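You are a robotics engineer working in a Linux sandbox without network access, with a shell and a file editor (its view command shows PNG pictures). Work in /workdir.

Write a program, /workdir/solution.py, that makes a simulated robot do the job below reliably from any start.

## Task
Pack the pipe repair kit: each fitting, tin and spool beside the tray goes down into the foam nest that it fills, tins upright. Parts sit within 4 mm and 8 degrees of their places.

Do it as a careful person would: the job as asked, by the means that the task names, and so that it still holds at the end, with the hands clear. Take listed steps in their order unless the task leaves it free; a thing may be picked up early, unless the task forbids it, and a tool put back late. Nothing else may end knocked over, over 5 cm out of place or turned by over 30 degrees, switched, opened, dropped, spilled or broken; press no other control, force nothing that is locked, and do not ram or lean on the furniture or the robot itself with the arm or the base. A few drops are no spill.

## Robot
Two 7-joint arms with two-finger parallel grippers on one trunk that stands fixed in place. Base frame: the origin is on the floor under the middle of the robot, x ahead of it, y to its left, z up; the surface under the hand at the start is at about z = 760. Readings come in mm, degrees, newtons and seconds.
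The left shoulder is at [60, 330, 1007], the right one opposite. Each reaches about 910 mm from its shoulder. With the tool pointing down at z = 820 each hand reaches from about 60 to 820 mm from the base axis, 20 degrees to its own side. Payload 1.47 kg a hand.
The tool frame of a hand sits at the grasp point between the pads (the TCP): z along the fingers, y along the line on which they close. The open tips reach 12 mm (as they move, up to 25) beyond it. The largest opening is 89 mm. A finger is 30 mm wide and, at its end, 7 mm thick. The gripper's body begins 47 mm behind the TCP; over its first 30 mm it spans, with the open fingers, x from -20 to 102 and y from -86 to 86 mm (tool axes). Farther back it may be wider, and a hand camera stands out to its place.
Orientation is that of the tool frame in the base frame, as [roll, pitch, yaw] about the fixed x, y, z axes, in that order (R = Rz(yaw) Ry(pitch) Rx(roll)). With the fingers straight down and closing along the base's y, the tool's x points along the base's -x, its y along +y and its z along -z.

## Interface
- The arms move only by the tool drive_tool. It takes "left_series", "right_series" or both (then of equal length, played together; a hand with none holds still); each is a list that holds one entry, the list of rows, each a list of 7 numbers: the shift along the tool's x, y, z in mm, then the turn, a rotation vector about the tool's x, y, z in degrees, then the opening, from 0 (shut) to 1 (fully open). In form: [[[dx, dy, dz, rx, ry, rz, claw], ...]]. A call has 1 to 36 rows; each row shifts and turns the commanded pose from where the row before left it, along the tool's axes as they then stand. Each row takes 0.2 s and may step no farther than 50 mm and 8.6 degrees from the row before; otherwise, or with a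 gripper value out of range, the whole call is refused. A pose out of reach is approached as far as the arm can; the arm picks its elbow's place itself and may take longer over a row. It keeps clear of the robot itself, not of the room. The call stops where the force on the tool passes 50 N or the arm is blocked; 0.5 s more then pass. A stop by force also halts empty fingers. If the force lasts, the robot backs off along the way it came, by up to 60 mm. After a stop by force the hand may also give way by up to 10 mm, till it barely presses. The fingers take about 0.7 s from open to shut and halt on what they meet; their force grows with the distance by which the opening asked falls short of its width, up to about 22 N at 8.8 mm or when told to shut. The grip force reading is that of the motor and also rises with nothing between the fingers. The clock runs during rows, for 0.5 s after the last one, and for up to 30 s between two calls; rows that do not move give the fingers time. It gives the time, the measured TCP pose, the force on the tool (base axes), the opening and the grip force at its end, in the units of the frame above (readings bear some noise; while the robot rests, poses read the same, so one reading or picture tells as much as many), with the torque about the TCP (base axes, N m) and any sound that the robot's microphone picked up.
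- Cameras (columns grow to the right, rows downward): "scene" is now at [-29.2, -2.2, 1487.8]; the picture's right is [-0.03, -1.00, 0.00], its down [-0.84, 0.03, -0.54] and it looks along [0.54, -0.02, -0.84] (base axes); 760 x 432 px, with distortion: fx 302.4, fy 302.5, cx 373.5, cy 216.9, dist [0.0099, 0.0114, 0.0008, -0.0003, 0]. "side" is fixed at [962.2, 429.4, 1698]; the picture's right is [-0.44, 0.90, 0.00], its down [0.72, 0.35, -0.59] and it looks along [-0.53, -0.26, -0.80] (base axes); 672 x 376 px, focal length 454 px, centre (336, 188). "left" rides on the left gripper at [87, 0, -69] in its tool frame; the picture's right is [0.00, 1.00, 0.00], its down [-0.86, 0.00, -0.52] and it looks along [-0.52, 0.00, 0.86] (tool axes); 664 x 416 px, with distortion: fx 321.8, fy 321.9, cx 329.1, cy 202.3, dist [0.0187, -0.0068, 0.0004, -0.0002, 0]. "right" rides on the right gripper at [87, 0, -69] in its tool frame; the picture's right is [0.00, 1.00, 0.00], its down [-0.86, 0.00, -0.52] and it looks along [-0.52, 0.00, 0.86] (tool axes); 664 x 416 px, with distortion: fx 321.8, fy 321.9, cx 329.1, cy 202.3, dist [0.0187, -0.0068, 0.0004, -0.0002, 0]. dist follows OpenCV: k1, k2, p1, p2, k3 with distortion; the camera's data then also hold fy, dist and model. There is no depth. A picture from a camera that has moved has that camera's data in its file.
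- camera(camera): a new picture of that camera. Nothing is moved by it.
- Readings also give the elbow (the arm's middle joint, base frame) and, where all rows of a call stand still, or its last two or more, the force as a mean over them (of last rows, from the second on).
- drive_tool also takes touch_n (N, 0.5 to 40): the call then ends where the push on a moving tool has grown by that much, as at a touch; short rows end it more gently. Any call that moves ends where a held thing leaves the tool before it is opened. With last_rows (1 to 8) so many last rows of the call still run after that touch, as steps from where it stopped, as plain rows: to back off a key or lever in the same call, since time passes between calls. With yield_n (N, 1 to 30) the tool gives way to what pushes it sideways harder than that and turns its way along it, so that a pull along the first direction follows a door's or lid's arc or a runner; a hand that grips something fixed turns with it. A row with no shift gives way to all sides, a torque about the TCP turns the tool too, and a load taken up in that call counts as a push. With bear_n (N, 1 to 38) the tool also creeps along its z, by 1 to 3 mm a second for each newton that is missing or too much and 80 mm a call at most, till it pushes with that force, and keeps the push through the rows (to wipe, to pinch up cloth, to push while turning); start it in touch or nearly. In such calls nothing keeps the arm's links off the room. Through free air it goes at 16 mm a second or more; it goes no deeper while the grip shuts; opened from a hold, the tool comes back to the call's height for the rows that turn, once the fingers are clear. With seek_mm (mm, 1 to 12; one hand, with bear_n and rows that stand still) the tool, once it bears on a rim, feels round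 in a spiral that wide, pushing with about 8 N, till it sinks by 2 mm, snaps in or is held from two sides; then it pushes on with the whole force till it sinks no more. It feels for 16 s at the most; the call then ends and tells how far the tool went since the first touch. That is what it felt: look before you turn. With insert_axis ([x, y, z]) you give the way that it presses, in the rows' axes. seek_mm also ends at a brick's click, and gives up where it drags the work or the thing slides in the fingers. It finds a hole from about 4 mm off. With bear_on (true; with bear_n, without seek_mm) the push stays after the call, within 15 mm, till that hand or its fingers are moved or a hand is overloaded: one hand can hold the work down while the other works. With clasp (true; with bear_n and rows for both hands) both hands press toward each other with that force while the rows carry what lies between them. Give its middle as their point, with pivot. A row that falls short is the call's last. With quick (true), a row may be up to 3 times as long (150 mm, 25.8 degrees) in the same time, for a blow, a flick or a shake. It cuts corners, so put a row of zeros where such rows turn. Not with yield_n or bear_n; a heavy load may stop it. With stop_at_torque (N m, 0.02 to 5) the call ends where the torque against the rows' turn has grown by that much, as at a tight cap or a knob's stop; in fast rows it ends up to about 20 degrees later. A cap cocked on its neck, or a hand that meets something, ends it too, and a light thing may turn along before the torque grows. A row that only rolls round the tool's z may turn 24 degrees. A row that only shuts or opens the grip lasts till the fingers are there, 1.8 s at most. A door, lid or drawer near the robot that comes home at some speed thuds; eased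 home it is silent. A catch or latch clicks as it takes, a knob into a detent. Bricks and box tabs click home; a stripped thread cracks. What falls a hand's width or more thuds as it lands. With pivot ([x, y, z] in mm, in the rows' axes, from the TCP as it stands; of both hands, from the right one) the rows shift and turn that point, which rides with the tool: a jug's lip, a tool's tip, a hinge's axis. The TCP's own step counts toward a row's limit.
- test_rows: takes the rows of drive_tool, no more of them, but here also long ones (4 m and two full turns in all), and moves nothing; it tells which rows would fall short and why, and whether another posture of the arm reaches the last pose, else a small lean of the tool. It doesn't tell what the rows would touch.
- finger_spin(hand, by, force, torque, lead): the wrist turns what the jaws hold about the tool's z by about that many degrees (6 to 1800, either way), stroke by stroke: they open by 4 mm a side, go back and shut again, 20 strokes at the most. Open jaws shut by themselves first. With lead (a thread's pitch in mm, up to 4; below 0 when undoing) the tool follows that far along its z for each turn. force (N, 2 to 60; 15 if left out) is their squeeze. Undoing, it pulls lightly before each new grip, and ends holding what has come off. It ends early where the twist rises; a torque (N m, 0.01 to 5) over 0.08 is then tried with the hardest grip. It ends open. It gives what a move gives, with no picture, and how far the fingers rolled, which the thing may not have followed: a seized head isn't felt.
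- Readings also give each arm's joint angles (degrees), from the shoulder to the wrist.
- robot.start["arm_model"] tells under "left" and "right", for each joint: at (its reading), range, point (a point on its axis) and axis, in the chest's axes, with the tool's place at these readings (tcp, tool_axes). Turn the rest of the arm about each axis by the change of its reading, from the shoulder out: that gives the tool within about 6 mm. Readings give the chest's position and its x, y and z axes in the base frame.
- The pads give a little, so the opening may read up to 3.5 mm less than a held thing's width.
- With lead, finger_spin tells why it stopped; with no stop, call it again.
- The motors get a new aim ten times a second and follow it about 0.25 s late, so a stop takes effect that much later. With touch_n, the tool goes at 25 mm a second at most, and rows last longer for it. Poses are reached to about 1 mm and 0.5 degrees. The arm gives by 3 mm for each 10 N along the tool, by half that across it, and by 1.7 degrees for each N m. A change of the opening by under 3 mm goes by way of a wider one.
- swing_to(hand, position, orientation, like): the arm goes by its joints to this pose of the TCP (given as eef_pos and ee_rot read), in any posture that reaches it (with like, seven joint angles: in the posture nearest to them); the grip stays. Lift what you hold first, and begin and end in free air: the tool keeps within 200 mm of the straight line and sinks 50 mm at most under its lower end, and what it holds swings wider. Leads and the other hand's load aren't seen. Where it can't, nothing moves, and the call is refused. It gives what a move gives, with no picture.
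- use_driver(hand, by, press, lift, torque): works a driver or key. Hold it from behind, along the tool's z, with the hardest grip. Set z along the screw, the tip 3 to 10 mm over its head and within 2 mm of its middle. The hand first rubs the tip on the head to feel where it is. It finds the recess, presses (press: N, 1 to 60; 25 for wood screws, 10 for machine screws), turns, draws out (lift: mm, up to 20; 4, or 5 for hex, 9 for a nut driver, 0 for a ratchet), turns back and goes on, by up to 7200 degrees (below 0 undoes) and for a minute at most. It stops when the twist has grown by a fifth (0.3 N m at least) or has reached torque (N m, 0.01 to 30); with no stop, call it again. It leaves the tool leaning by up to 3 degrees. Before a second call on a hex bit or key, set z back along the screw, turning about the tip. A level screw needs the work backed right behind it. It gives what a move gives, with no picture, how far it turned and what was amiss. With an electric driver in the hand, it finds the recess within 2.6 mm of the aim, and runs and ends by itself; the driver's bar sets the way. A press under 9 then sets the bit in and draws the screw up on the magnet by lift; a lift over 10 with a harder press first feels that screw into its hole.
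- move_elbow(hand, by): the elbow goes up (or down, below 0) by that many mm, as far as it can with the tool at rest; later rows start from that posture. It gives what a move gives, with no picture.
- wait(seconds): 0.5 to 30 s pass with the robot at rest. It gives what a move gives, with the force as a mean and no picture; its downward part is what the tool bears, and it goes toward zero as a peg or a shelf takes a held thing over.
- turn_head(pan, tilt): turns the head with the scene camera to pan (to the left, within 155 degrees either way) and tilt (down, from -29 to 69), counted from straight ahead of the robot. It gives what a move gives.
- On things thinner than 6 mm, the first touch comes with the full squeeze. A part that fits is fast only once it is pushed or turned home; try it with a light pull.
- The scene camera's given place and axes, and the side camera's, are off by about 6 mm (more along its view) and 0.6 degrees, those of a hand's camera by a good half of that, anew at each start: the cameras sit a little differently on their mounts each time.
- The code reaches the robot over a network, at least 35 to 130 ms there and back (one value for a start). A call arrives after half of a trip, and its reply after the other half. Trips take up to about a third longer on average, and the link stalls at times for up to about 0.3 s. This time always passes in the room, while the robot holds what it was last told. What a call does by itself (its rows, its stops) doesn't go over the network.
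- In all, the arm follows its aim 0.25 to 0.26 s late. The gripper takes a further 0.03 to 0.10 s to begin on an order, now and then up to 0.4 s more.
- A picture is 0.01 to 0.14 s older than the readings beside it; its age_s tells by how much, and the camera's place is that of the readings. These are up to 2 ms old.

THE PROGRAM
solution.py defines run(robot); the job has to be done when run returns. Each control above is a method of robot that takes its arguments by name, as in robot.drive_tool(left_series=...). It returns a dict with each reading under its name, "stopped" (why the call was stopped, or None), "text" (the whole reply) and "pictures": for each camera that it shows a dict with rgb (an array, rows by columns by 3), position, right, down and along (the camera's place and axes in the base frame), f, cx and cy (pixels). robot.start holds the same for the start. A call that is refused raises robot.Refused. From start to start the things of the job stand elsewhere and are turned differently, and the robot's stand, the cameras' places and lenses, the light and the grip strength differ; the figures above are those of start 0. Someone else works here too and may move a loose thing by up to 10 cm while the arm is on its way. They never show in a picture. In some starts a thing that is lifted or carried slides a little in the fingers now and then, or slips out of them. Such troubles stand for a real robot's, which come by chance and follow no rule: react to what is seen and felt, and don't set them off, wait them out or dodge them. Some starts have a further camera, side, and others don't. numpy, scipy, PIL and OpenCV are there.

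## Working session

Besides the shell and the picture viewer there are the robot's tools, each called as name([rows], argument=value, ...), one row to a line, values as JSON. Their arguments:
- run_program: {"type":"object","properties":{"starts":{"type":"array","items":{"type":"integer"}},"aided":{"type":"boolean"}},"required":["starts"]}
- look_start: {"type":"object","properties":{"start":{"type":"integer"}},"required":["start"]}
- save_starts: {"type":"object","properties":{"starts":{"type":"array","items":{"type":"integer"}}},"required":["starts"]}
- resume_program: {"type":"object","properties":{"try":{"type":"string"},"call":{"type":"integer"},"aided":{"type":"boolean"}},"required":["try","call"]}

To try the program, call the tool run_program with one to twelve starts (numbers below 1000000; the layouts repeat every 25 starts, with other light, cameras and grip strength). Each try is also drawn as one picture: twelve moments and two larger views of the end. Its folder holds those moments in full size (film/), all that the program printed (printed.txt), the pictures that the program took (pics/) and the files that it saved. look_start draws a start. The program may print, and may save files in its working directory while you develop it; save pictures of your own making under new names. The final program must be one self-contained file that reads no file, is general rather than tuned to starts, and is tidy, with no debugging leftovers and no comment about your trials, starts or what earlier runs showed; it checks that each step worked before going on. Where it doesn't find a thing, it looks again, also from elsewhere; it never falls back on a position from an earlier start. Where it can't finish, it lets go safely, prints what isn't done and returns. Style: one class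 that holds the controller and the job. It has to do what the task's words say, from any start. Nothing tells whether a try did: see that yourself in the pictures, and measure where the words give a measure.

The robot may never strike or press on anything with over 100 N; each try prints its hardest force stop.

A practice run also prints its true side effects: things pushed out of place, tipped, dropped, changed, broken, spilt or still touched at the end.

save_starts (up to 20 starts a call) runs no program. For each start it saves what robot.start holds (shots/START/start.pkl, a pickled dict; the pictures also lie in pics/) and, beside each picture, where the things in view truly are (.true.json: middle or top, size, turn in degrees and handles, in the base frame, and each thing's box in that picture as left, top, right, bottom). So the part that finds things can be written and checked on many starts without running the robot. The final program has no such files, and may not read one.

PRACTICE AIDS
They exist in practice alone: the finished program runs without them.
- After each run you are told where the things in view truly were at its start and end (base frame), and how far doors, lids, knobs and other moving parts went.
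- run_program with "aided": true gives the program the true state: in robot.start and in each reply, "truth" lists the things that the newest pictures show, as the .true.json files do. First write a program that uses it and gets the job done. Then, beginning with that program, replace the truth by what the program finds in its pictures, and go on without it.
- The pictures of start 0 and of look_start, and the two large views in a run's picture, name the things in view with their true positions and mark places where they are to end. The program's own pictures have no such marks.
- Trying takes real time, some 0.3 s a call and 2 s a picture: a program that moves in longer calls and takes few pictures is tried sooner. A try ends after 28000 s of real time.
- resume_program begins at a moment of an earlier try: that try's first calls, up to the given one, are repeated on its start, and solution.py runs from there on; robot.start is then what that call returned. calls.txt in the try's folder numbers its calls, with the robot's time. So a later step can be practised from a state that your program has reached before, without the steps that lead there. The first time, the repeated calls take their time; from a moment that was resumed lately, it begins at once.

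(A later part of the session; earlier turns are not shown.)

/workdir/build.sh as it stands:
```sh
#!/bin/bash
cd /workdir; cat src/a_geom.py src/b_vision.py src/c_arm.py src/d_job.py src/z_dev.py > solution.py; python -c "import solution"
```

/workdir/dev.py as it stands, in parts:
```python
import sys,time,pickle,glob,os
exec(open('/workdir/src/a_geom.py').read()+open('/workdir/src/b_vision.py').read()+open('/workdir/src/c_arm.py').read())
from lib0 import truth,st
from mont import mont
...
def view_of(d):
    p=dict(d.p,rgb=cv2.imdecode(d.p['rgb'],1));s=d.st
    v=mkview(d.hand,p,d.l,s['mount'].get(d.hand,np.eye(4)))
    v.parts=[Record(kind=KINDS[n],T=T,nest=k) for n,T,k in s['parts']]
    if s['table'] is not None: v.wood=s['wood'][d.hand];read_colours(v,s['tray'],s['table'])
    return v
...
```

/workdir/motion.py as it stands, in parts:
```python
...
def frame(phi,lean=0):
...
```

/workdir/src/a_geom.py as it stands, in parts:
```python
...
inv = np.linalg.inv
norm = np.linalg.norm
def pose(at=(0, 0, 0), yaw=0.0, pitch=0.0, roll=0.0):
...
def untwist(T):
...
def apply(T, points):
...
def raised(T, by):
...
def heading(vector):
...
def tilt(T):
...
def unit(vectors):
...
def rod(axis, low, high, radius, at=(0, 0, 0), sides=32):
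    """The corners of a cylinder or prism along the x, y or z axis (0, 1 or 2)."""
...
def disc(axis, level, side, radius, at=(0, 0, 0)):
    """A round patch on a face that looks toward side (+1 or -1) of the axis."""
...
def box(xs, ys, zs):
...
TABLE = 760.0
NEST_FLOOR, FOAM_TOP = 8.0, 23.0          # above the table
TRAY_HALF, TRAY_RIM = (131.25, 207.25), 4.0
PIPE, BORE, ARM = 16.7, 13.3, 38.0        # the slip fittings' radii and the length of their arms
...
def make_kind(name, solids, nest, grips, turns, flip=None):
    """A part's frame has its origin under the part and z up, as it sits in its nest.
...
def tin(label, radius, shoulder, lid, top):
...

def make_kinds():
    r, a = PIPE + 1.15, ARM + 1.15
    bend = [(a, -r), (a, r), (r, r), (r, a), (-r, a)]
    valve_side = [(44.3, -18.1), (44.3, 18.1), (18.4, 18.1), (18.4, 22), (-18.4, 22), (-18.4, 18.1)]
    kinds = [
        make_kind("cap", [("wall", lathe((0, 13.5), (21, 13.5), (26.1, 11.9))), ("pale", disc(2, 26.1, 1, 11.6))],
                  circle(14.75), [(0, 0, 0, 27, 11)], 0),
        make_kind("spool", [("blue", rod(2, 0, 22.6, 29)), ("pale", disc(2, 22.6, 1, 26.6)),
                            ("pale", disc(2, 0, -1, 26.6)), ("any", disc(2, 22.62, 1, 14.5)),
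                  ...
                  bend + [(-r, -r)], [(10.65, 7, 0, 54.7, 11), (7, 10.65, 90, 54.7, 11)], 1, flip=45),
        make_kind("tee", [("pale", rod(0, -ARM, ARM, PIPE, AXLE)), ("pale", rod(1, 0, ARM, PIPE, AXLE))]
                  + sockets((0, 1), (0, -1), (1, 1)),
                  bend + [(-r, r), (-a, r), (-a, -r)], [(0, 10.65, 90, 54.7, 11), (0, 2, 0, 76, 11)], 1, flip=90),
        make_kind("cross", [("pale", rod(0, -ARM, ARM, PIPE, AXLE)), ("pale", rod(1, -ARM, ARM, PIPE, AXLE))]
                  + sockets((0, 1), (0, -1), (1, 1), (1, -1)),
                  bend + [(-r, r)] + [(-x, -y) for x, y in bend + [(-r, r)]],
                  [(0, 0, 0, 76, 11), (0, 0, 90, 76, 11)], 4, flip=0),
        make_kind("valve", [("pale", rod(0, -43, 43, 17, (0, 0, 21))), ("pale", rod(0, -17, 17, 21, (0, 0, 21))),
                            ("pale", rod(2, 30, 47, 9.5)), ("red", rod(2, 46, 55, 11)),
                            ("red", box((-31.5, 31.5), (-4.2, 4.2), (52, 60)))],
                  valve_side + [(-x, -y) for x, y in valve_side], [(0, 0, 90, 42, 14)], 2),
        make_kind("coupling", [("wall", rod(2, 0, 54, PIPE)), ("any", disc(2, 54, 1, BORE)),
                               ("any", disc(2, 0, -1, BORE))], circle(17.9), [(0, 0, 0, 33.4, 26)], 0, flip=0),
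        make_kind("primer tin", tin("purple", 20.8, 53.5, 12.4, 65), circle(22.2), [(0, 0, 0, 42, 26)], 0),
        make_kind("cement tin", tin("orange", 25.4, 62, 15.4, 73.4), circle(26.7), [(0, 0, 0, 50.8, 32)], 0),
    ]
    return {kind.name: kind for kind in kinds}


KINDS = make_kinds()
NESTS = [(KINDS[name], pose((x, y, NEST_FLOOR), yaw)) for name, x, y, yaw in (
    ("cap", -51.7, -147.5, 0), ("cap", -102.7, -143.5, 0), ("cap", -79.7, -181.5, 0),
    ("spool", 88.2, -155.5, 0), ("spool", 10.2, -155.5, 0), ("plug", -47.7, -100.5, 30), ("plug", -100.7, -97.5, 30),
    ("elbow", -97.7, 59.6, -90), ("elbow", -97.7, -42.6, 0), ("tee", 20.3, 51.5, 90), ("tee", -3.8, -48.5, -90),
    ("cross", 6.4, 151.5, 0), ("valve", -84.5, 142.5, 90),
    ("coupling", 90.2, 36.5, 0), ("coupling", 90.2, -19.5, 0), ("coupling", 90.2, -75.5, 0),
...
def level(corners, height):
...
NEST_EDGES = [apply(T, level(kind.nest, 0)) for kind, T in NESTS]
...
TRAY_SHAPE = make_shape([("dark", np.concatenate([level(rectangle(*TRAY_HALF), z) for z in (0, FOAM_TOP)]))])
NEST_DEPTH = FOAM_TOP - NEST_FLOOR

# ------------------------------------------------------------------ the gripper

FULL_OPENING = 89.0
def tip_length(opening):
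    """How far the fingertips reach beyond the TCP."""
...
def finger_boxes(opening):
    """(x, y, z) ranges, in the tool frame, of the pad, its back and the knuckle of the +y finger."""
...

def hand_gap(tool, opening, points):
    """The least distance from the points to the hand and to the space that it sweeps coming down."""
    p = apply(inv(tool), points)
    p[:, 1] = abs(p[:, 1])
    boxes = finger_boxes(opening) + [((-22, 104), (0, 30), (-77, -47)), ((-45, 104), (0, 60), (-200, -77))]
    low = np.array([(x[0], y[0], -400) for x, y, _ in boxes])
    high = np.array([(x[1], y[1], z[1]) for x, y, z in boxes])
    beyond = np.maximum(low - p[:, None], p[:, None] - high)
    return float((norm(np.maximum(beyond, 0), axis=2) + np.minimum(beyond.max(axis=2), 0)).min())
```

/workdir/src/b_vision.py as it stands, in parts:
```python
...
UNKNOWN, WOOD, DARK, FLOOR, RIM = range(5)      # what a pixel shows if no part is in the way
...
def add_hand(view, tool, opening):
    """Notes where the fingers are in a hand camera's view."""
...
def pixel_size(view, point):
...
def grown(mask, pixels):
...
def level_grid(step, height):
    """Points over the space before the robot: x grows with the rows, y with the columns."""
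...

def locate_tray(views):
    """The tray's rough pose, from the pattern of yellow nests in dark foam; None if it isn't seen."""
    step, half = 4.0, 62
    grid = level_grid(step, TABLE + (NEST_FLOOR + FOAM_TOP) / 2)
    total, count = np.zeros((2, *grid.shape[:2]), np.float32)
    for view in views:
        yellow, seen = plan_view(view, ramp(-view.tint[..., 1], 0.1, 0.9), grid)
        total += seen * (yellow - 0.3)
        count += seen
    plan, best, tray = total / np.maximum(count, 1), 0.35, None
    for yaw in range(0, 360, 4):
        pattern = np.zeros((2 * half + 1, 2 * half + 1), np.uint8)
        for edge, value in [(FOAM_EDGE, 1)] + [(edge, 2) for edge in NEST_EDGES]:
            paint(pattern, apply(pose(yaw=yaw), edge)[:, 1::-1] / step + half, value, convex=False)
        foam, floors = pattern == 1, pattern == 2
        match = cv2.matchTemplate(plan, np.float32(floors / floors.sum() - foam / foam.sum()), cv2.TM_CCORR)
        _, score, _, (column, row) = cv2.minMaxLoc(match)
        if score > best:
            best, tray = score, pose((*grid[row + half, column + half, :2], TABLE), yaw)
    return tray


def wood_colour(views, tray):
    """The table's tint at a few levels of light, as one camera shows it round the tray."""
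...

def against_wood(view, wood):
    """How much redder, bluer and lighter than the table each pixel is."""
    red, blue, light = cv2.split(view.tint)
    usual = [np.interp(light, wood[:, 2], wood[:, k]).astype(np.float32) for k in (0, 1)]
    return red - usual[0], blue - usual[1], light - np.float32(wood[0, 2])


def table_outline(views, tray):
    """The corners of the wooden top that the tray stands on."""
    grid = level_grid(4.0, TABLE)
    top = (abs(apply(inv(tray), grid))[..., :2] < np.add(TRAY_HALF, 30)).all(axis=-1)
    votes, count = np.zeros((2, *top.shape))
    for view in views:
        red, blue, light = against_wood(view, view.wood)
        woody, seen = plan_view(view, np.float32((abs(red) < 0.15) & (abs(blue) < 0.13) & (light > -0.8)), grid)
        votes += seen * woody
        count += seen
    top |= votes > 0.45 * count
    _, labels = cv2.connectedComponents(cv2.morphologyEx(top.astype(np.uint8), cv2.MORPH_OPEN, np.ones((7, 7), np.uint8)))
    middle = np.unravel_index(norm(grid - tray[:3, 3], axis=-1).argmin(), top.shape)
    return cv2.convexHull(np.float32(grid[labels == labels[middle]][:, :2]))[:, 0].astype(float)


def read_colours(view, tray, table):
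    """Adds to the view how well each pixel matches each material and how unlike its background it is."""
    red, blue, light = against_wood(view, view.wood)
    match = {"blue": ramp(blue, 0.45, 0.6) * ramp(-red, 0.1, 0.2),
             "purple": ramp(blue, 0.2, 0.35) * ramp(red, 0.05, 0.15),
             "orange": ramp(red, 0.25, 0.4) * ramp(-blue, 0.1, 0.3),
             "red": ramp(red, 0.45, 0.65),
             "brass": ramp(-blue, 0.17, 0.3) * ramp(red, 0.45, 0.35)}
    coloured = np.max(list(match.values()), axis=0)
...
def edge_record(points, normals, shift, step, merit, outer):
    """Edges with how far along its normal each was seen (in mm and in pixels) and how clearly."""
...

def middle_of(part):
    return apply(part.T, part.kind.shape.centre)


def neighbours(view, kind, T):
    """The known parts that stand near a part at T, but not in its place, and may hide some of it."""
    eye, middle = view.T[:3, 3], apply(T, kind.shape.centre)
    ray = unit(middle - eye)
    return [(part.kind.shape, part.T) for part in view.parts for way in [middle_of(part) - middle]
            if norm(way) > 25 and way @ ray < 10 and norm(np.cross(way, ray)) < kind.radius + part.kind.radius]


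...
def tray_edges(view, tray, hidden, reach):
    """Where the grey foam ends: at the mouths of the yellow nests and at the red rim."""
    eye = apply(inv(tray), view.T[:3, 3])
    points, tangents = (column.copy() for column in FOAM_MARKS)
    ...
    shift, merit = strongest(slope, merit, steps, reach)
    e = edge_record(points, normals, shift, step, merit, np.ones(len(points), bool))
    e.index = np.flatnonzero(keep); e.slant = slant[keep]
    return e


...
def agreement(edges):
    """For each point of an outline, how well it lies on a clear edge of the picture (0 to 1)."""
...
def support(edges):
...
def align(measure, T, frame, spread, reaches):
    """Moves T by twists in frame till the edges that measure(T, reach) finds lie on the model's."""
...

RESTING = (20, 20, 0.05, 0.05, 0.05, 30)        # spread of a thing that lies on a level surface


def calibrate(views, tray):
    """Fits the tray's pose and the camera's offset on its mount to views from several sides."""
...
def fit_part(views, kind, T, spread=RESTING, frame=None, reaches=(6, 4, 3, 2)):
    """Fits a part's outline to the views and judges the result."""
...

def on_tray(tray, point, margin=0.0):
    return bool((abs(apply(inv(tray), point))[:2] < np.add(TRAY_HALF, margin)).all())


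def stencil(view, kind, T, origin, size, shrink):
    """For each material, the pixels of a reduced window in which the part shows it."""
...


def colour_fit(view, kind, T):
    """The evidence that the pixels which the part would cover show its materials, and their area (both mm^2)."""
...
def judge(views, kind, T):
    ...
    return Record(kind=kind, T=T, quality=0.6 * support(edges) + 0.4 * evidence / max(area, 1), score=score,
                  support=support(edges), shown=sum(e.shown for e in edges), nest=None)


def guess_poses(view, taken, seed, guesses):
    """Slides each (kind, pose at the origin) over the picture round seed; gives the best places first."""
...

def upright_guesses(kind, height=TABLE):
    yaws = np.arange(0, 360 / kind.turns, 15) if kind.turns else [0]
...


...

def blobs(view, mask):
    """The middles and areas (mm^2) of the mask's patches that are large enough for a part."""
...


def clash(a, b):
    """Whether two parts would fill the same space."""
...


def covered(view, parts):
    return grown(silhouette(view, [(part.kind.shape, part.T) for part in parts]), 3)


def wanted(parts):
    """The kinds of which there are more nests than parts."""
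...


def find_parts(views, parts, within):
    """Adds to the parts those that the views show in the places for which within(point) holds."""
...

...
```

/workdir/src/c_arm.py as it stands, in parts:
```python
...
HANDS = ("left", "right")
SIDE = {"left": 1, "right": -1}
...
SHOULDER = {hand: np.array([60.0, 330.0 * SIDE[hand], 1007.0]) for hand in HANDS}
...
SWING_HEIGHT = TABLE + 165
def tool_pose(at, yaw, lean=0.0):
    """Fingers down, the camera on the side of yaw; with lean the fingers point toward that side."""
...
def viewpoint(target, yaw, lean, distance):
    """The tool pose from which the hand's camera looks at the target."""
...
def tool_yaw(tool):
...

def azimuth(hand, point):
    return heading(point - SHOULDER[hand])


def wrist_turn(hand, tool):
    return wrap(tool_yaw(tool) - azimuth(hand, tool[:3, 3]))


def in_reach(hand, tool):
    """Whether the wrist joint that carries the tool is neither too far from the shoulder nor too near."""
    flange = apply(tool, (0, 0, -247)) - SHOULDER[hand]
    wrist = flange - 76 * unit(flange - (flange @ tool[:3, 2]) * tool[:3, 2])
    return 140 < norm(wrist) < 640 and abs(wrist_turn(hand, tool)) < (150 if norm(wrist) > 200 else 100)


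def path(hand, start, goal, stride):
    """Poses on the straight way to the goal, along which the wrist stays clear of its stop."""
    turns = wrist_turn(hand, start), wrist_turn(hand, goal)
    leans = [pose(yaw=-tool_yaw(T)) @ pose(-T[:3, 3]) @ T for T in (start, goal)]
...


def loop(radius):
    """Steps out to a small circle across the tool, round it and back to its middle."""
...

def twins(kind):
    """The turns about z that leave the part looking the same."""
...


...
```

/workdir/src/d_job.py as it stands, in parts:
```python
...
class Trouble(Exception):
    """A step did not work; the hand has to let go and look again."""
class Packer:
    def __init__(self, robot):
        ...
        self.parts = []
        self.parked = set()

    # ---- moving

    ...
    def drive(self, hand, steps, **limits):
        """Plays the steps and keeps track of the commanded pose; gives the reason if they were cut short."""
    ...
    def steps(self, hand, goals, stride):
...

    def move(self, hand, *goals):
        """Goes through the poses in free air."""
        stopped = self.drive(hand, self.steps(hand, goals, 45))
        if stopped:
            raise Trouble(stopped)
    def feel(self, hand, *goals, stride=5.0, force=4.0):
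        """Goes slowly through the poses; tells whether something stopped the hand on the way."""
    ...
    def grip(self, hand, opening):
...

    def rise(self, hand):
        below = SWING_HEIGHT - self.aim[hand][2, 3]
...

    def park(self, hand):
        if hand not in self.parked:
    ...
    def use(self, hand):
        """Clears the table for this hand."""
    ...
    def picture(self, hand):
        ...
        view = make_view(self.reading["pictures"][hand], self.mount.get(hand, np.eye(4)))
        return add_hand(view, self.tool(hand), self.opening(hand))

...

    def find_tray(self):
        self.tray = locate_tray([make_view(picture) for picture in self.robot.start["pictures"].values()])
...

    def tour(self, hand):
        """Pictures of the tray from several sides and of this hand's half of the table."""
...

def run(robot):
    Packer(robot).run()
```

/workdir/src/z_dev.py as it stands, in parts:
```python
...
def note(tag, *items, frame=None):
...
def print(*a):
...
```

View /workdir/v/valv.png

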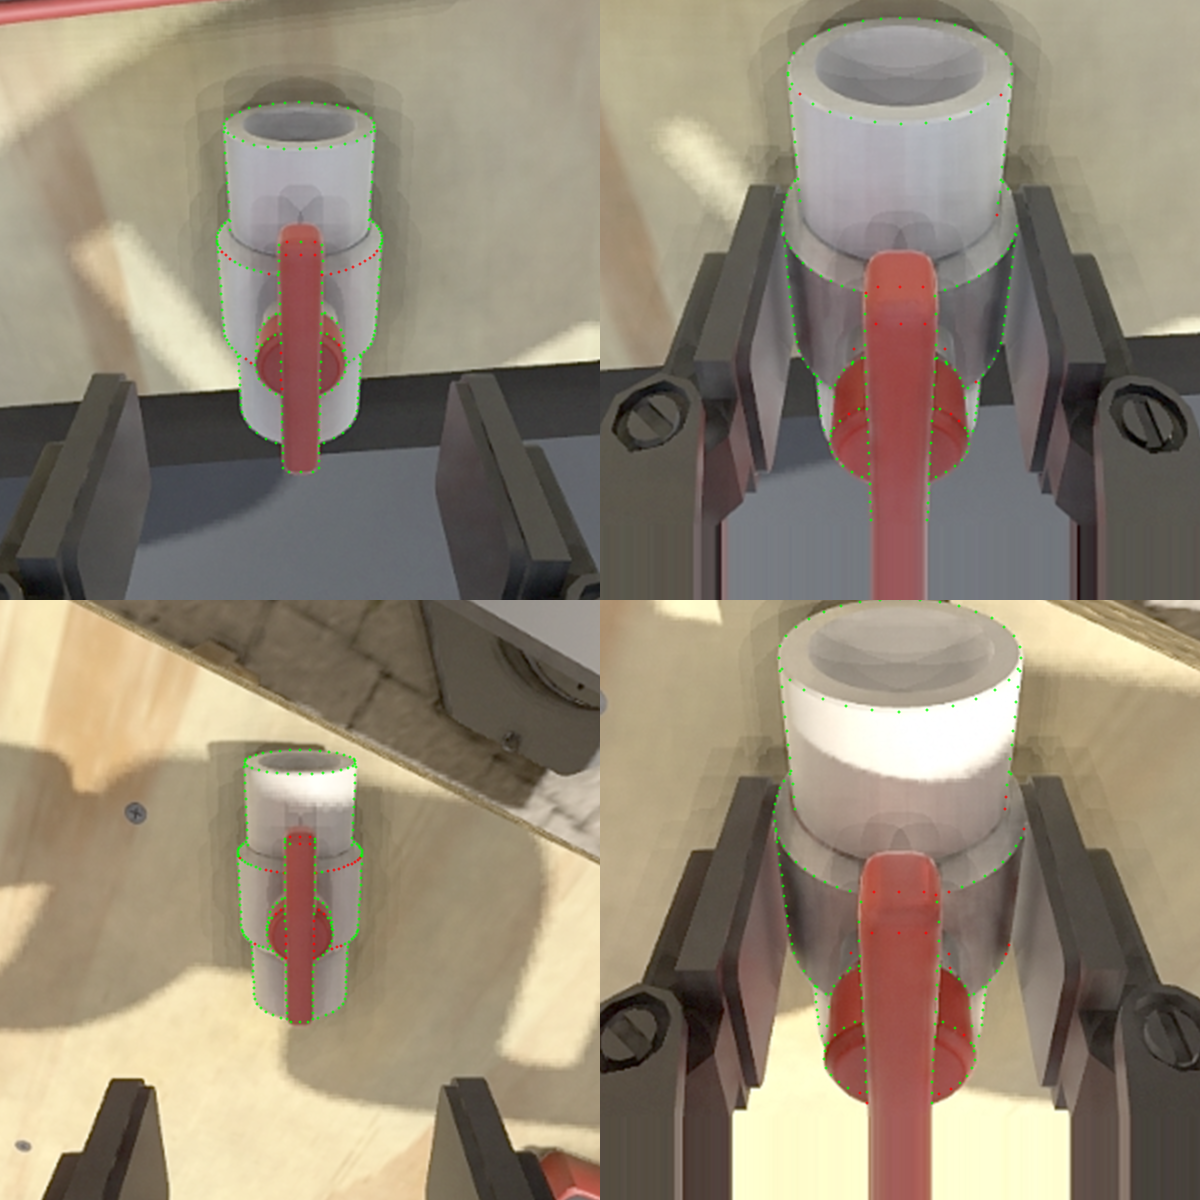

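```bash
cd /workdir && python - <<'E'
def edit(path):
    global s,P
    P=path;s=open(path).read()
def save(): open(P,'w').write(s)
def sub(a,b,new):
    global s
    i=s.index(a);j=s.index(b,i) if b else len(s);s=s[:i]+new+s[j:]
def rep(a,b):
    global s
    assert a in s,a
    s=s.replace(a,b)

edit('src/a_geom.py')
sub('        make_kind("valve"','        make_kind("coupling"','''        make_kind("valve", [("pale", rod(0, -43, 43, 17.3, (0, 0, 21))), ("pale", rod(0, -14, 14, 21, (0, 0, 21))),
                            ("pale", rod(2, 30, 49.5, 7.5)), ("red", rod(2, 48.5, 56.5, 10)),
                            ("red", box((-29.5, 29.5), (-4.2, 4.2), (54.5, 60)))]
                  + [("any", disc(0, 43 * side, side, BORE, (0, 0, 21))) for side in (1, -1)],
                  valve_side + [(-x, -y) for x, y in valve_side], [(0, 0, 90, 42, 14), (0, 0, 0, 86, 16)], 2),
''')
rep('tin("purple", 20.8, 53.5, 12.4, 65)','tin("purple", 21, 52.7, 12.4, 64.8)')
rep('tin("orange", 25.4, 62, 15.4, 73.4)','tin("orange", 25.4, 61.7, 15.1, 73.4)')
rep('NEST_DEPTH = FOAM_TOP - NEST_FLOOR\n','NEST_DEPTH = FOAM_TOP - NEST_FLOOR\nTALLEST = max(kind.height for kind in KINDS.values())\n')
sub('def hand_gap',None,'''def hand_boxes(opening):
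    """The finger's boxes, with those of the hand's body and its camera."""
    return finger_boxes(opening) + [((-22, 104), (0, 30), (-77, -47)), ((-45, 104), (0, 60), (-200, -77))]


def hand_corners(tool, opening):
    return apply(tool, np.concatenate([box(*b) * (1, side, 1) for b in hand_boxes(opening) for side in (1, -1)]))


def hand_gap(tool, opening, points):
    """The least distance from the points to the hand and to the space that it sweeps coming down."""
    p = apply(inv(tool), points)
    p[:, 1] = abs(p[:, 1])
    boxes = hand_boxes(opening)
    low = np.array([(x[0], y[0], -400) for x, y, _ in boxes])
    high = np.array([(x[1], y[1], z[1]) for x, y, z in boxes])
    beyond = np.maximum(low - p[:, None], p[:, None] - high)
    return float((norm(np.maximum(beyond, 0), axis=2) + np.minimum(beyond.max(axis=2), 0)).min())


''')
rep('def make_kinds','def make_kinds')
rep('''# ------------------------------------------------------------------ the gripper
''','''
def on_tray(tray, points, margin=0.0):
    return (abs(apply(inv(tray), points))[..., :2] < np.add(TRAY_HALF, margin)).all(axis=-1)


def middle_of(part):
    return apply(part.T, part.kind.shape.centre)


def lowest(kind, T):
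    return float(apply(T, kind.shape.corners)[:, 2].min())


def highest(kind, T):
    return float(apply(T, kind.shape.corners)[:, 2].max())


def laid(kind, T, height):
    """The pose moved up or down till the part rests on that level."""
    return raised(T, height - lowest(kind, T))


def settled(kind, T):
    """The pose made exact if it shows the part standing on the table, the foam or a nest's floor."""
    if tilt(T) > 90 and kind.flipped is not None:
        T = T @ kind.flipped
    for height in TABLE + np.array([0, NEST_FLOOR, FOAM_TOP]):
        if tilt(T) < 6 and abs(T[2, 3] - height) < 4:
            upright = pose(yaw=heading(T[:, 0]))
            return pose((*(apply(T, kind.shape.centre) - apply(upright, kind.shape.centre))[:2], height)) @ upright
    return T


def nest_of(tray, kind, T):
    """The number of the nest of its kind in which the part sits, or None."""
    for k, (fits, place) in enumerate(NESTS):
        if fits is kind and tilt(T) < 6 and norm((tray @ place - T)[:3, 3]) < 3.5:
            return k
    return None


def clash(a, b):
    """Whether two parts would fill the same space."""
    distance = norm(middle_of(a) - middle_of(b))
    if distance > a.kind.radius + b.kind.radius:
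        return False
    points, shape = apply(inv(b.T) @ a.T, a.kind.shape.cloud), b.kind.shape
    outside = np.maximum.reduceat(points @ shape.planes[:, :3].T + shape.planes[:, 3], shape.first, axis=1)
    return distance < 20 or outside.min() < -4


def wanted(parts):
    """The kinds of which there are more nests than parts."""
    return [kind for kind in KINDS.values()
            if sum(part.kind is kind for part in parts) < sum(nest[0] is kind for nest in NESTS)]


# ------------------------------------------------------------------ the gripper
''')
save()

edit('src/b_vision.py')
sub('def middle_of','def neighbours','')
sub('def on_tray','def stencil','')
sub('def clash','def covered','')
sub('def wanted','def find_parts','')
rep('''    e = edge_record(points, normals, shift, step, merit, np.ones(len(points), bool))
    e.index = np.flatnonzero(keep); e.slant = slant[keep]
    return e
''','''    return edge_record(points, normals, shift, step, merit, np.ones(len(points), bool))
''')
rep('def locate_tray(views):','def locate_tray(views, filled=()):')
rep('[(edge, 2) for edge in NEST_EDGES]','[(edge, 2 * (k not in filled)) for k, edge in enumerate(NEST_EDGES)]')
rep('''RESTING = (20, 20, 0.05, 0.05, 0.05, 30)        # spread of a thing that lies on a level surface
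''','''RESTING = (20, 20, 0.05, 0.05, 0.05, 30)        # spread of a thing that lies on a level surface
NESTED = (1.5, 1.5, 1.5, 4, 4, 3)
TUMBLED = (20, 20, 20, 30, 30, 30)
''')
rep('''                  support=support(edges), shown=sum(e.shown for e in edges), nest=None)
''','''                  support=support(edges), shown=sum(e.shown for e in edges), nest=None,
                  match=float(np.concatenate([agreement(e) for e in edges]).mean()) if edges else 0.0)


def fit_held(view, kind, T, spread, frame, way):
    """The fit at T of a part in the fingers, unless one that is shifted along way (tool axes) is clearly better."""
    stayed = fit_part([view], kind, T, (1.5, 0.7, 0.3, 0.2, 0.3, 1.5) * (np.array(spread) > 0.1) + 0.01, frame, (6, 4, 3, 2))
    shifted = max((fit_part([view], kind, pose(view.tool[:3, :3] @ way * k) @ T, spread, frame, (7, 4, 3, 2, 2))
                   for k in range(-3, 4)), key=lambda fit: fit.match)
    note("tight", stayed, T, stayed.match, frame=frame)
    note("loose", shifted, T, shifted.match, frame=frame)
    return shifted if shifted.match > stayed.match + 0.07 else stayed
''')
sub('def upright_guesses','def blobs','''def upright_guesses(kind):
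    return [(kind, pose((0, 0, TABLE), yaw)) for yaw in (np.arange(0, 360 / kind.turns, 15) if kind.turns else [0])]


def tumbled_guesses(kind, height):
    """Poses of a part that has fallen any way round and rests on that level."""
    ways = np.arange(0, 360 / kind.turns, 45 if kind.turns < 6 else 60) if kind.turns else [0]
    tips = [pose(pitch=angle) @ pose(yaw=way) for way in ways for angle in range(30, 181 if kind.flipped is None else 91, 30)]
    return [(kind, laid(kind, pose(yaw=yaw) @ tip, height))
            for tip in [np.eye(4)] + tips for yaw in range(0, 360, 15 if kind.turns or tilt(tip) % 179 > 1 else 360)]


def distinct(ranked, count):
    """The best few guesses that differ clearly from one another."""
    chosen = []
    for score, kind, T in ranked:
        axes = [2] if kind.turns in (0, 6) else [0, 2]
        if score > 0.45 * ranked[0][0] and len(chosen) < count and all(
                other is not kind or norm((T - U)[:3, axes]) > 0.55 for other, U in chosen):
            chosen.append((kind, T))
    return chosen


def identify(views, blob, taken):
    """The part, upright on the table, that best explains in all views what a blob shows in one."""
    guesses = [guess for kind in KINDS.values() for guess in upright_guesses(kind)]
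    ranked, fits = guess_poses(blob.view, taken, blob.middle, guesses), []
    for score, kind, T in ranked:
        if score <= 0.45 * ranked[0][0] or len(fits) == 8:
            break
        rivals = [fit for fit in fits if fit.kind is kind]
        if len(rivals) < 2 and not any(abs(untwist(inv(fit.T) @ T)[5]) < 20 for fit in rivals):
            fits.append(fit_part(views, kind, fit_part([blob.view], kind, T, reaches=(6, 4)).T, reaches=(5, 3, 2)))
    return fits


def identify_fallen(views, blob, taken, kinds):
    """Fits of these kinds, lying any way round on the table or the tray, to what a blob shows."""
    height = TABLE + FOAM_TOP * on_tray(blob.view.tray, blob.place)
    guesses, fits = [guess for kind in kinds for guess in tumbled_guesses(kind, height)], []
    for kind, T in distinct(guess_poses(blob.view, taken, blob.middle, guesses), 14):
        ray = apply(T, kind.shape.centre) - blob.view.T[:3, 3]
        T = max((pose(ray / ray[2] * dz) @ T for dz in (0, -15, -8, 8, 16)),
                key=lambda T: sum(colour_fit(view, kind, T)[0] for view in views))
        fit = fit_part(views, kind, T, TUMBLED, reaches=(8, 6, 4, 3, 2))
        T = settled(kind, fit.T)
        if lowest(kind, T) > TABLE - 3:
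            fits.append(fit_part(views, kind, T, reaches=(3, 2)))
    return fits


''')
sub('def find_parts',None,'''def find_parts(views, parts, within, fallen=False):
    """Adds to the parts those that the views show where within(point) holds; fallen ones only if asked."""
    def clearest(blob):
        free = cv2.distanceTransform(np.pad(~blob.view.finger_mask, 1).astype(np.uint8), cv2.DIST_L2, 3)
        room = free[round(blob.middle[1]) + 1, round(blob.middle[0]) + 1] * pixel_size(blob.view, blob.place)
        return (norm(blob.place[:2] - blob.view.T[:2, 3]) - min(blob.area, 600)) / 20 - min(room, 50)

    def unexplained(view):
        return (view.unusual > 0.5) & ((view.ground == WOOD) | (fallen & (view.ground > WOOD))) & ~covered(view, parts)

    doubtful, count = [], -1
    while count < len(parts) and wanted(parts):
        count = len(parts)
        found = [blob for view in views for blob in blobs(view, unexplained(view)) if within(blob.place)]
        for blob in sorted(found, key=clearest):
            taken = covered(blob.view, parts)
            tried = sum(norm(middle_of(fit) - blob.place) < 35 for fit in doubtful)
            if taken[round(blob.middle[1]), round(blob.middle[0])] or tried >= 3 or not wanted(parts):
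                continue
            fits = [] if on_tray(blob.view.tray, blob.place) else identify(views, blob, taken)
            if fallen:
                fits += identify_fallen(views, blob, taken, wanted(parts))
            fit = max(fits, key=lambda fit: fit.score, default=None)
            if fit and fallen: note("found", fit.kind.name, middle_of(fit), tilt(fit.T), fit.quality, fit.shown, fit.score)
            if fit and not any(clash(fit, part) for part in parts):
                sure = fit.quality > 0.65 and fit.shown > 0.8 and fit.kind in wanted(parts)
                (parts if sure else doubtful).append(fit)
    for fit in sorted(doubtful, key=lambda fit: -fit.score):
        if fit.quality > 0.45 and fit.kind in wanted(parts) and not any(clash(fit, part) for part in parts):
            parts.append(fit)


''')
save()

edit('src/c_arm.py')
sub('def in_reach','def path','''def in_reach(hand, tool):
    """Whether the wrist that carries the tool is neither too far from the shoulder nor too near, nor bent too far."""
    flange = apply(tool, (0, 0, -247)) - SHOULDER[hand]
    wrist = norm(flange - 76 * unit(flange - (flange @ tool[:3, 2]) * tool[:3, 2]))
    outward = tool[:2, 2] @ unit(tool[:2, 3] - SHOULDER[hand][:2])
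    return ((140 if lean_of(tool) < 30 else 260) < wrist < 640 and outward > -0.5
            and abs(wrist_turn(hand, tool)) < (150 if wrist > 200 else 100))


''')
rep('def azimuth','''def lean_of(tool):
    return 180 - tilt(tool)


def azimuth''')
sub('def twins',None,'''def twins(kind, T):
    """The poses that look the same as T; for a part that lies on its side, also those with its ends swapped."""
    ends = [np.eye(4)] + ([kind.flipped] if kind.flipped is not None and tilt(T) > 45 else [])
    return [T @ end @ pose(yaw=yaw) for end in ends for yaw in np.arange(0, 360, 360 / (kind.turns or 24))]


def holds(kind, leans=(0,), rises=(0,), depths=(5,)):
    """Ways to hold a part, cheapest first: the tool's pose in the part's frame and the fingers' openings.

    The tool leans about the line between the pads; its tips pass that line by the depth.
    """
    return sorted((Record(tool=tool_pose((x, y, tip + 5 + rise), closing + turn, lean) @ pose((0, 0, depth - tip_length(width))),
                          cost=2.0 * (width > kind.grips[0][3]) + abs(lean) / 60 + rise / 8 + abs(9 - depth) / 4,
                          width=width, approach=min(width + 16, FULL_OPENING))
                   for x, y, closing, width, tip in kind.grips for turn in ((90, -90) if kind.turns % 2 else (90,))
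                   for lean, rise, depth in product(leans, rises, depths)), key=lambda hold: hold.cost)


''')
save()

edit('src/d_job.py')
rep('''        self.parked = set()
''','''        self.parked = set()
        self.failed = []                    # the tool poses of the grips that came to nothing
''')
sub('    def rise(','    def park(','''    def rise(self, hand, height=SWING_HEIGHT):
        below = height - self.aim[hand][2, 3]
        if below > 8:
            self.drive(hand, self.steps(hand, [raised(self.aim[hand], below)], 45))

    def swing(self, hand, goal):
        """Takes the hand to a pose high over the table, with the elbow up; tells whether it got there."""
        self.rise(hand)
        side = SIDE[hand]
        like = [-side * azimuth(hand, goal[:3, 3]), 0, 0, 115, 0, 65, side * wrist_turn(hand, goal)]
        angles = Rotation.from_matrix(goal[:3, :3]).as_euler("xyz", degrees=True)
        try:
            self.reading = self.robot.swing_to(hand=hand, position=goal[:3, 3].tolist(),
                                               orientation=angles.tolist(), like=like)
            self.aim[hand] = self.tool(hand) if self.reading["stopped"] else goal
        except self.robot.Refused:
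            self.drive(hand, self.steps(hand, [goal], 45))
        return norm(untwist(inv(goal) @ self.tool(hand))) < 8

''')
sub('    def tour(','def run(robot)','''    def tour(self, hand, ahead=0):
        """Pictures of the tray from several sides and of this hand's half of the table."""
        side, middle = SIDE[hand], self.tray[:3, 3] + (ahead, 0, 0)
        stops = [(middle, -90 * side, 30, 340), (middle, 0, 0, 260), (middle, 0, 30, 350)]
        stops += [((middle[0], side * y, TABLE), 90 * side, 30, 350)
                  for y in np.linspace(180, np.clip(side * middle[1] + 450, 400, 520), 3)]
        return self.pictures(hand, [viewpoint(*stop) for stop in stops])

    def pictures(self, hand, stops):
        self.use(hand)
        self.rise(hand)
        self.grip(hand, 0)
        views = []
        for stop in stops:
            self.swing(hand, stop)
            views.append(self.picture(hand))
        return views

    def survey(self):
        """Calibrates both cameras on the tray, then maps the table and the parts."""
        views = []
        for hand in HANDS:
            tour = self.tour(hand)
            rough = locate_tray(tour)
            self.tray, self.mount[hand], _ = calibrate(tour, self.tray if rough is None else rough)
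            self.wood[hand] = wood_colour(tour, self.tray)
            views += tour
        self.table = table_outline(views, self.wood, self.tray)
        find_parts([self.read(view) for view in views], self.parts, lambda point: shoulder_distance(point) < 735)

    def tray_in(self, views, tray):
        """The tray's pose near the given one as the views show it, and whether they show it clearly."""
        hidden = [view.finger_mask | grown(covered(view, self.parts), 4) for view in views]

        def measure(T, reach):
            return [tray_edges(view, T, mask, reach) for view, mask in zip(views, hidden)]

        tray = align(measure, tray, tray, (3, 3, 0.3, 0.05, 0.05, 0.5), (10, 6, 3, 2))
        note("tray", untwist(inv(self.tray) @ tray)[[0, 1, 5]], support(measure(tray, 3)))
        return tray, support(measure(tray, 3)) > 0.4

    def follow_tray(self, views):
        """Keeps up with a tray that has been moved, and with the parts in it."""
        tray, clear = self.tray_in(views, self.tray)
        if not clear:
            rough = locate_tray(views, [part.nest for part in self.parts])
            if rough is not None:
                tray, clear = self.tray_in(views, self.tray_in(views, rough)[0])
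        if clear:
            tray = pose((*tray[:2, 3], TABLE), heading(tray[:, 0]))
            for part in self.parts:
                if part.nest is not None:
                    part.T = tray @ inv(self.tray) @ part.T
            self.tray = tray

    def forget(self, part):
        self.parts[:] = [other for other in self.parts if other is not part]

    def update(self, views):
        """Brings the map in line with the views: drops what they don't show and looks for what is missing."""
        self.follow_tray(views)
        views = [self.read(view) for view in views]
        for part in list(self.parts):
            fit = fit_part(views, part.kind, part.T, RESTING if part.nest is None else NESTED)
            if fit.shown > 0.9:
                part.T = settled(part.kind, fit.T)
                if (fit.quality if part.nest is None else fit.support) < 0.42:
                    note("forget", part.kind.name, middle_of(part), fit.quality, fit.support, fit.shown)
                    self.forget(part)
        find_parts(views, self.parts, lambda point: shoulder_distance(point) < 735)
        find_parts(views, self.parts, lambda point: shoulder_distance(point) < 860, fallen=True)
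        for part in self.parts:
            part.nest = nest_of(self.tray, part.kind, part.T)
        note("MAP", len(self.parts), sum(p.nest is not None for p in self.parts), str([k.name for k in wanted(self.parts)]))

    def search(self, hand, point, distance=300):
        """Looks at a place from several sides."""
        stops = [viewpoint((*point[:2], TABLE), azimuth(hand, point) + turn, lean, distance)
                 for turn, lean in ((80, 10), (0, 10), (-80, 10), (0, 35), (40, 30), (-40, 30))]
        stops = [stop for stop in stops if in_reach(hand, stop)][:3]
        if stops:
            self.update(self.pictures(hand, stops))

    def sweep(self, ahead):
        """Looks over the whole table again if a part is missing."""
        for hand in self.hands():
            if wanted(self.parts):
                self.update(self.tour(hand, ahead))

    # ---- planning

    def hands(self):
        """The hand at work first."""
        return sorted(HANDS, key=lambda hand: hand in self.parked)

    def stances(self, hand, part, places, hold, in_nest=False):
        """For a part that lies in any of the places: (cost, place, tool pose) of the hold where it is clear."""
        opening, room = (hold.width + 7, 0.5) if in_nest else (hold.approach, 2.0)
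        tools = [(place, place @ hold.tool) for place in places]
        tools = [(place, tool) for place, tool in tools if lean_of(tool) < (15 if in_nest else 76) and abs(tool[2, 1]) < 0.5
                 and in_reach(hand, tool) and in_reach(hand, raised(tool, 60))]
        if not tools:
            return []
        near = [apply(other.T, other.kind.shape.cloud) for other in self.parts
                if other is not part and norm(middle_of(other) - places[0][:3, 3]) < (190 if lean_of(tools[0][1]) < 30 else 330)]
        near = np.concatenate(near + [apply(raised(self.tray, -1000 * in_nest), TRAY_SHAPE.cloud)])
        found = []
        for place, tool in tools:
            corners = np.concatenate([hand_corners(tool, opening), hand_corners(tool, hold.width)])
            if in_nest or (corners[:, 2] - FOAM_TOP * on_tray(self.tray, corners)).min() > TABLE + 1.5:
                gap = hand_gap(tool, opening, near)
                if gap > room:
                    failures = sum(norm(untwist(inv(tool) @ other)) < 25 for other in self.failed)
                    cost = 1.5 * max(room + 7 - gap, 0) + abs(wrist_turn(hand, tool)) / 200 + 8 * abs(tool[2, 1])
                    found.append((cost + 3 * failures, place, tool))
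        return found

    def plan(self, hand, part, targets, choices):
        """The cheapest way for the hand to take the part, with one of the holds, to one of the (nest, pose) targets."""
        plans, now = [], wrist_turn(hand, self.tool(hand))
        sources = twins(part.kind, part.T)
        for hold in choices:
            picks = self.stances(hand, part, sources, hold) if targets else []
            for nest, target in targets if picks else []:
                puts = self.stances(hand, part, twins(part.kind, target), hold, nest is not None)
                for (pick_cost, source, pick), (put_cost, place, put) in product(picks, puts):
                    turn = wrist_turn(hand, pick)
                    cost = (hold.cost + pick_cost + put_cost + abs(turn - now) / 60
                            + abs(wrist_turn(hand, put) - turn) / 40 + norm(put[:2, 3] - pick[:2, 3]) / 200)
                    plans.append(Record(cost=cost, hand=hand, part=part, hold=hold, source=source, place=place, nest=nest))
            if len({id(plan.hold) for plan in plans}) >= 4:
                break
        return min(plans, key=lambda plan: plan.cost, default=None)

    def free_nests(self, part):
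        """The empty nests of the part's kind that no other part lies on."""
        nests = [(k, self.tray @ T) for k, (kind, T) in enumerate(NESTS) if kind is part.kind]
        return [(k, T) for k, T in nests if not any(
            clash(Record(kind=part.kind, T=raised(T, lift)), other)
            for other in self.parts if other is not part for lift in (0, 20))]

    def free_spots(self, part, hands):
        """A few clear places on the table that these hands reach, nearest to the part first."""
        spots = []
        for spot in sorted(level_grid(20.0, TABLE).reshape(-1, 3), key=lambda spot: norm(spot - middle_of(part))):
            if (len(spots) < 6 and all(250 < norm((spot - SHOULDER[hand])[:2]) < 670 for hand in hands)
                    and cv2.pointPolygonTest(np.float32(self.table), spot[:2], True) > part.kind.radius + 25
                    and not on_tray(self.tray, spot, part.kind.radius + 5)
                    and all(norm(other - spot) > 70 for other in spots)
                    and all(norm((middle_of(other) - spot)[:2]) > part.kind.radius + other.kind.radius + 15
                            for other in self.parts if other is not part)):
                spots.append(spot)
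        return spots

    def direct_plan(self, parts):
        for hand in self.hands():
            plans = [plan for part in parts for plan in [self.plan(hand, part, self.free_nests(part), holds(part.kind))] if plan]
            if plans:
                return min(plans, key=lambda plan: plan.cost + plan.part.kind.height / 4)
        return None

    def relay_plan(self, part):
        """A way to set the part down upright where it can be gripped better, else to lay it on its side first."""
        kind = part.kind
        choices = holds(kind) + holds(kind, range(-180, 180, 10), (0, 5), (12, 8, 4, -1))
        rests = [[pose()]]
        if tilt(part.T) > 110:
            rests.append([pose(yaw=yaw, pitch=90) for yaw in (0, 90, 180, 270)])
        for turned, both, hand in product(rests, (True, False), self.hands()):
            if both or tilt(part.T) > 1 or part.T[2, 3] > TABLE + 1:
                targets = [(None, laid(kind, pose(spot) @ T @ pose(-kind.shape.centre), TABLE))
                           for spot in self.free_spots(part, HANDS if both else [hand]) for T in turned]
                plan = self.plan(hand, part, targets, choices)
                if plan:
                    return plan
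        return None

    def next_plan(self):
        """Fallen parts are dealt with first, then the low ones, then the tall ones."""
        loose = [part for part in self.parts if part.nest is None and self.tries[part.kind.name] > 0]
        ranks = [0 if tilt(part.T) > 1 or part.T[2, 3] > TABLE + 1 else 1 + (part.kind.height > 40) for part in loose]
        for rank in range(3):
            group = [part for part, its in zip(loose, ranks) if its == rank]
            plan = self.direct_plan(group)
            for part in group:
                if plan is None and (rank == 0 or self.free_nests(part)):
                    plan = self.relay_plan(part)
            if plan:
                return plan
        return None

    # ---- handling

    def holding(self, plan):
        return plan.held is not None and abs(self.opening(plan.hand) - plan.width) < 6

    def pick(self, plan):
        """Grips the part and notes its pose in the tool frame."""
        hand, part, hold = plan.hand, plan.part, plan.hold
        kind, T = part.kind, plan.source
        self.use(hand)
        if not self.swing(hand, raised(T @ hold.tool, SWING_HEIGHT - (T @ hold.tool)[2, 3])):
            raise Trouble(f"the arm does not get over the {kind.name}")
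        if lean_of(T @ hold.tool) < 10:
            fit = fit_part([self.look(hand)], kind, T, reaches=(8, 5, 3, 2))
            note("look", fit, T)
            if fit.quality < 0.4:
                raise Trouble(f"the {kind.name} is not where it was seen")
            part.T = plan.source = T = fit.T
        goal = T @ hold.tool
        self.claw[hand] = hold.approach / FULL_OPENING
        self.move(hand, raised(goal, TABLE + TALLEST + 8 - hand_corners(goal, hold.approach)[:, 2].min()))
        if self.feel(hand, goal) and (self.tool(hand) - goal)[2, 3] > 3:
            raise Trouble(f"the fingers met something beside the {kind.name}")
        self.grip(hand, 0)
        plan.width = self.opening(hand)
        if not -6 < plan.width - hold.width < 10:
            raise Trouble(f"the fingers did not close on the {kind.name}")
        view = self.look(hand)
        centred = view.tool @ inv(hold.tool)
        centred = raised(centred, (T - centred)[2, 3])
        fit = fit_held(view, kind, centred, RESTING, pose(apply(centred, kind.shape.centre), tool_yaw(view.tool)), (3, 0, 0))
        note("grip", fit, centred, fit.match, plan.width)
        if fit.match < 0.2 or norm(middle_of(fit) - apply(centred, kind.shape.centre)) > 8:
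            raise Trouble(f"the {kind.name} does not sit well in the fingers")
        part.T, plan.held = fit.T, inv(view.tool) @ fit.T

    def carry(self, plan):
        """Takes the part to just over its place, passing just over everything on the way."""
        hand, part = plan.hand, plan.part
        start, goal = self.aim[hand], plan.place @ inv(plan.held)
        if max(lean_of(start), lean_of(goal)) > 25:
            self.move(hand, raised(start, max(SWING_HEIGHT + 20 - start[2, 3], 0)))
            if not self.swing(hand, raised(goal, SWING_HEIGHT + 20 - goal[2, 3])):
                raise Trouble(f"the {part.kind.name} did not get over its place")
        else:
            way, top = goal[:2, 3] - start[:2, 3], TABLE + FOAM_TOP
            for other in self.parts:
                offset = middle_of(other)[:2] - start[:2, 3]
                aside = norm(offset - way * np.clip(offset @ way / (way @ way + 1), 0, 1))
                if other is not part and aside < other.kind.radius + max(part.kind.radius, plan.width / 2 + 20) + 15:
                    top = max(top, highest(other.kind, other.T))
            lifted = [raised(tool, top + 18 - lowest(part.kind, tool @ plan.held)) for tool in (start, goal)]
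            self.move(hand, *lifted, stride=30)
        self.feel(hand, raised(goal, 10 if plan.nest is None else NEST_DEPTH + 9))

    def sight(self, plan):
        """From one picture: how the part now sits in the fingers, and where its nest is; None if that isn't seen."""
        part = plan.part
        if not self.holding(plan):
            raise Trouble(f"the {part.kind.name} has slipped out")
        view = self.look(plan.hand)
        part.T = view.tool @ plan.held
        part.T = fit_held(view, part.kind, part.T, (3, 0.5, 4, 0.5, 3, 1), view.tool @ pose((0, 0, 15)), (0, 0, 3.5)).T
        plan.held = inv(view.tool) @ part.T
        if plan.nest is None:
            return plan.place
        tray, clear = self.tray_in([view], self.tray)
        return tray @ inv(self.tray) @ plan.place if clear else None

    def lower(self, plan, place):
        """Brings the part down, feeling round for its nest with a light push; tells whether it went in."""
        hand, goal = plan.hand, place @ inv(plan.held)
        if plan.nest is None:
            self.feel(hand, raised(goal, 6), raised(goal, -4), stride=3.0)
            return True

        def height():
            return (self.tool(hand) - goal)[2, 3]

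        # A low part is home when the fingertips meet the foam; it drops the rest of the way.
        home = max(0, TABLE + FOAM_TOP - hand_corners(goal, plan.width)[:, 2].min())
        if home > NEST_DEPTH - 3.5:
            raise Trouble(f"the {plan.part.kind.name} has slid too far into the fingers")
        entered = (home + NEST_DEPTH) / 2
        self.feel(hand, raised(goal, NEST_DEPTH + 4), raised(goal, -3), stride=3.0)
        note("down", (self.tool(hand) - goal)[:3, 3], home)
        for radius in (1.0, 2.0, 3.0):
            rim = height()
            if rim < entered or not self.holding(plan):
                break
            self.drive(hand, loop(radius), bear_n=3, yield_n=3)
            note("loop", radius, (self.tool(hand) - goal)[:3, 3])
            if height() < rim - 2:
                break
        if home + 2 < height() < NEST_DEPTH - 2.5:
            self.feel(hand, raised(self.aim[hand], -3 - height()), stride=3.0, force=8)
            note("push", (self.tool(hand) - goal)[:3, 3])
        return height() < entered

    def put(self, plan):
        """Lowers the part into its nest or onto the table, and lets go."""
        hand, part = plan.hand, plan.part
        for _ in range(4):
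            place = self.sight(plan)
            if place is None:
                before = self.tray
                self.rise(hand, SWING_HEIGHT + 80)
                part.T = self.tool(hand) @ plan.held
                self.follow_tray([self.picture(hand)])
                plan.place = self.tray @ inv(before) @ plan.place
                self.carry(plan)
                place = self.sight(plan)
                place = plan.place if place is None else place
            if self.lower(plan, place):
                self.grip(hand, plan.width + (14 if plan.nest is None else 7))
                part.T, part.nest, plan.held = place, plan.nest, None
                return
            self.move(hand, raised(self.aim[hand], 9))
        raise Trouble(f"the {part.kind.name} does not go down")

    def verify(self, plan):
        hand, part = plan.hand, plan.part
        self.rise(hand)
        if lean_of(self.tool(hand)) > 15:
            self.search(hand, middle_of(part))
            return
        view = self.picture(hand)
        if plan.nest is not None:
            self.follow_tray([view])
        fit = fit_part([self.read(view)], part.kind, part.T, RESTING if plan.nest is None else NESTED)
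        note("seated", fit, part.T, fit.support)
        T = settled(part.kind, fit.T)
        if fit.support < 0.5 or nest_of(self.tray, part.kind, T) != plan.nest:
            raise Trouble(f"the {part.kind.name} is not seen in its place")
        part.T = T

    def put_back(self, plan):
        """Sets a part that is still in the fingers down where it was picked up."""
        plan.place, plan.nest = plan.source, None
        try:
            self.carry(plan)
            self.put(plan)
        except Trouble as trouble:
            print(trouble)
            self.feel(plan.hand, raised(self.aim[plan.hand], TABLE - self.aim[plan.hand][2, 3]))

    def handle(self, plan):
        """Takes one part to its target; if a step fails, lets go safely and looks again."""
        hand, part = plan.hand, plan.part
        note("PLAN", hand, part.kind.name, plan.nest, middle_of(part), tilt(part.T), lean_of(plan.source @ plan.hold.tool), lean_of(plan.place @ plan.hold.tool), self.reading["clock"])
        self.tries[part.kind.name] -= 1
        plan.held = None
        try:
            self.pick(plan)
            self.carry(plan)
            self.put(plan)
            self.verify(plan)
        except Trouble as trouble:
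            print(trouble)
            self.failed += [plan.source @ plan.hold.tool, plan.place @ plan.hold.tool]
            if self.holding(plan):
                self.put_back(plan)
            spot = self.tool(hand)[:3, 3]
            if plan.held is not None:
                self.forget(part)
                back = plan.source[:3, 3] - spot
                spot = spot + back * min(1, 50 / norm(back))
            self.grip(hand, max(plan.hold.approach, self.opening(hand)))
            self.search(hand, spot)
            self.sweep(0)

    def left_over(self):
        filled = [part.nest for part in self.parts]
        return [kind.name for k, (kind, _) in enumerate(NESTS) if k not in filled]

    def run(self):
        if self.find_tray():
            self.survey()
            note("MAP", len(self.parts), [p.quality for p in self.parts])
            for ahead in (60, -60, 120):
                self.sweep(ahead)
                while plan := self.next_plan():
                    self.handle(plan)
                self.search(self.hands()[0], self.tray[:3, 3], 360)
                if not self.left_over():
                    break
        for hand in HANDS:
            self.park(hand)
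        left = self.left_over()
        print("not packed: " + ", ".join(left) if left else "all parts are in their nests")


''')
rep('''    def move(self, hand, *goals):''','''    def move(self, hand, *goals, stride=45.0):''')
rep('''        stopped = self.drive(hand, self.steps(hand, goals, 45))
        if stopped:''','''        stopped = self.drive(hand, self.steps(hand, goals, stride))
        if stopped:''')
rep('''        self.failed = []  ''','''        self.tries = {name: 6 + 2 * sum(kind.name == name for kind, _ in NESTS) for name in KINDS}
        self.failed = []  ''')
sub('        return add_hand(view, self.tool','    def find_tray','''        view.hand = hand
        return add_hand(view, self.tool(hand), self.opening(hand))

    def read(self, view):
        view.parts = self.parts
        read_colours(view, self.wood[view.hand], self.tray, self.table)
        return view

    def look(self, hand):
        return self.read(self.picture(hand))

''')
save()
edit('src/c_arm.py')
rep('def wrist_turn','''def shoulder_distance(point):
    return min(norm(point[:2] - shoulder[:2]) for shoulder in SHOULDER.values())


def wrist_turn''')
save()
edit('src/b_vision.py')
rep('def table_outline(views, tray):','def table_outline(views, woods, tray):')
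rep('''        red, blue, light = against_wood(view, view.wood)
        woody, seen''','''        red, blue, light = against_wood(view, woods[view.hand])
        woody, seen''')
rep('def read_colours(view, tray, table):','def read_colours(view, wood, tray, table):')
rep('against_wood(view, view.wood)','against_wood(view, wood)')
rep('''    stayed = fit_part([view], kind, T, (1.5, 0.7, 0.3, 0.2, 0.3, 1.5) * (np.array(spread) > 0.1) + 0.01, frame, (6, 4, 3, 2))
''','''    stayed = fit_part([view], kind, T, np.minimum(spread, (1.5, 0.7, 0.3, 0.2, 0.3, 1.5)), frame, (6, 4, 3, 2))
''')
save()
edit('dev.py')
rep("v.wood=s['wood'][d.hand];read_colours(v,s['tray'],s['table'])","read_colours(v,s['wood'][d.hand],s['tray'],s['table'])")
rep("from lib0","def note(*a,**k): pass\nfrom lib0")
save()
E
./build.sh; grep -n "kind in wanted\|fit.kind in" src/*.py
```

```text
src/b_vision.py:520:                sure = fit.quality > 0.65 and fit.shown > 0.8 and fit.kind in wanted(parts)
src/b_vision.py:523:        if fit.quality > 0.45 and fit.kind in wanted(parts) and not any(clash(fit, part) for part in parts):
```

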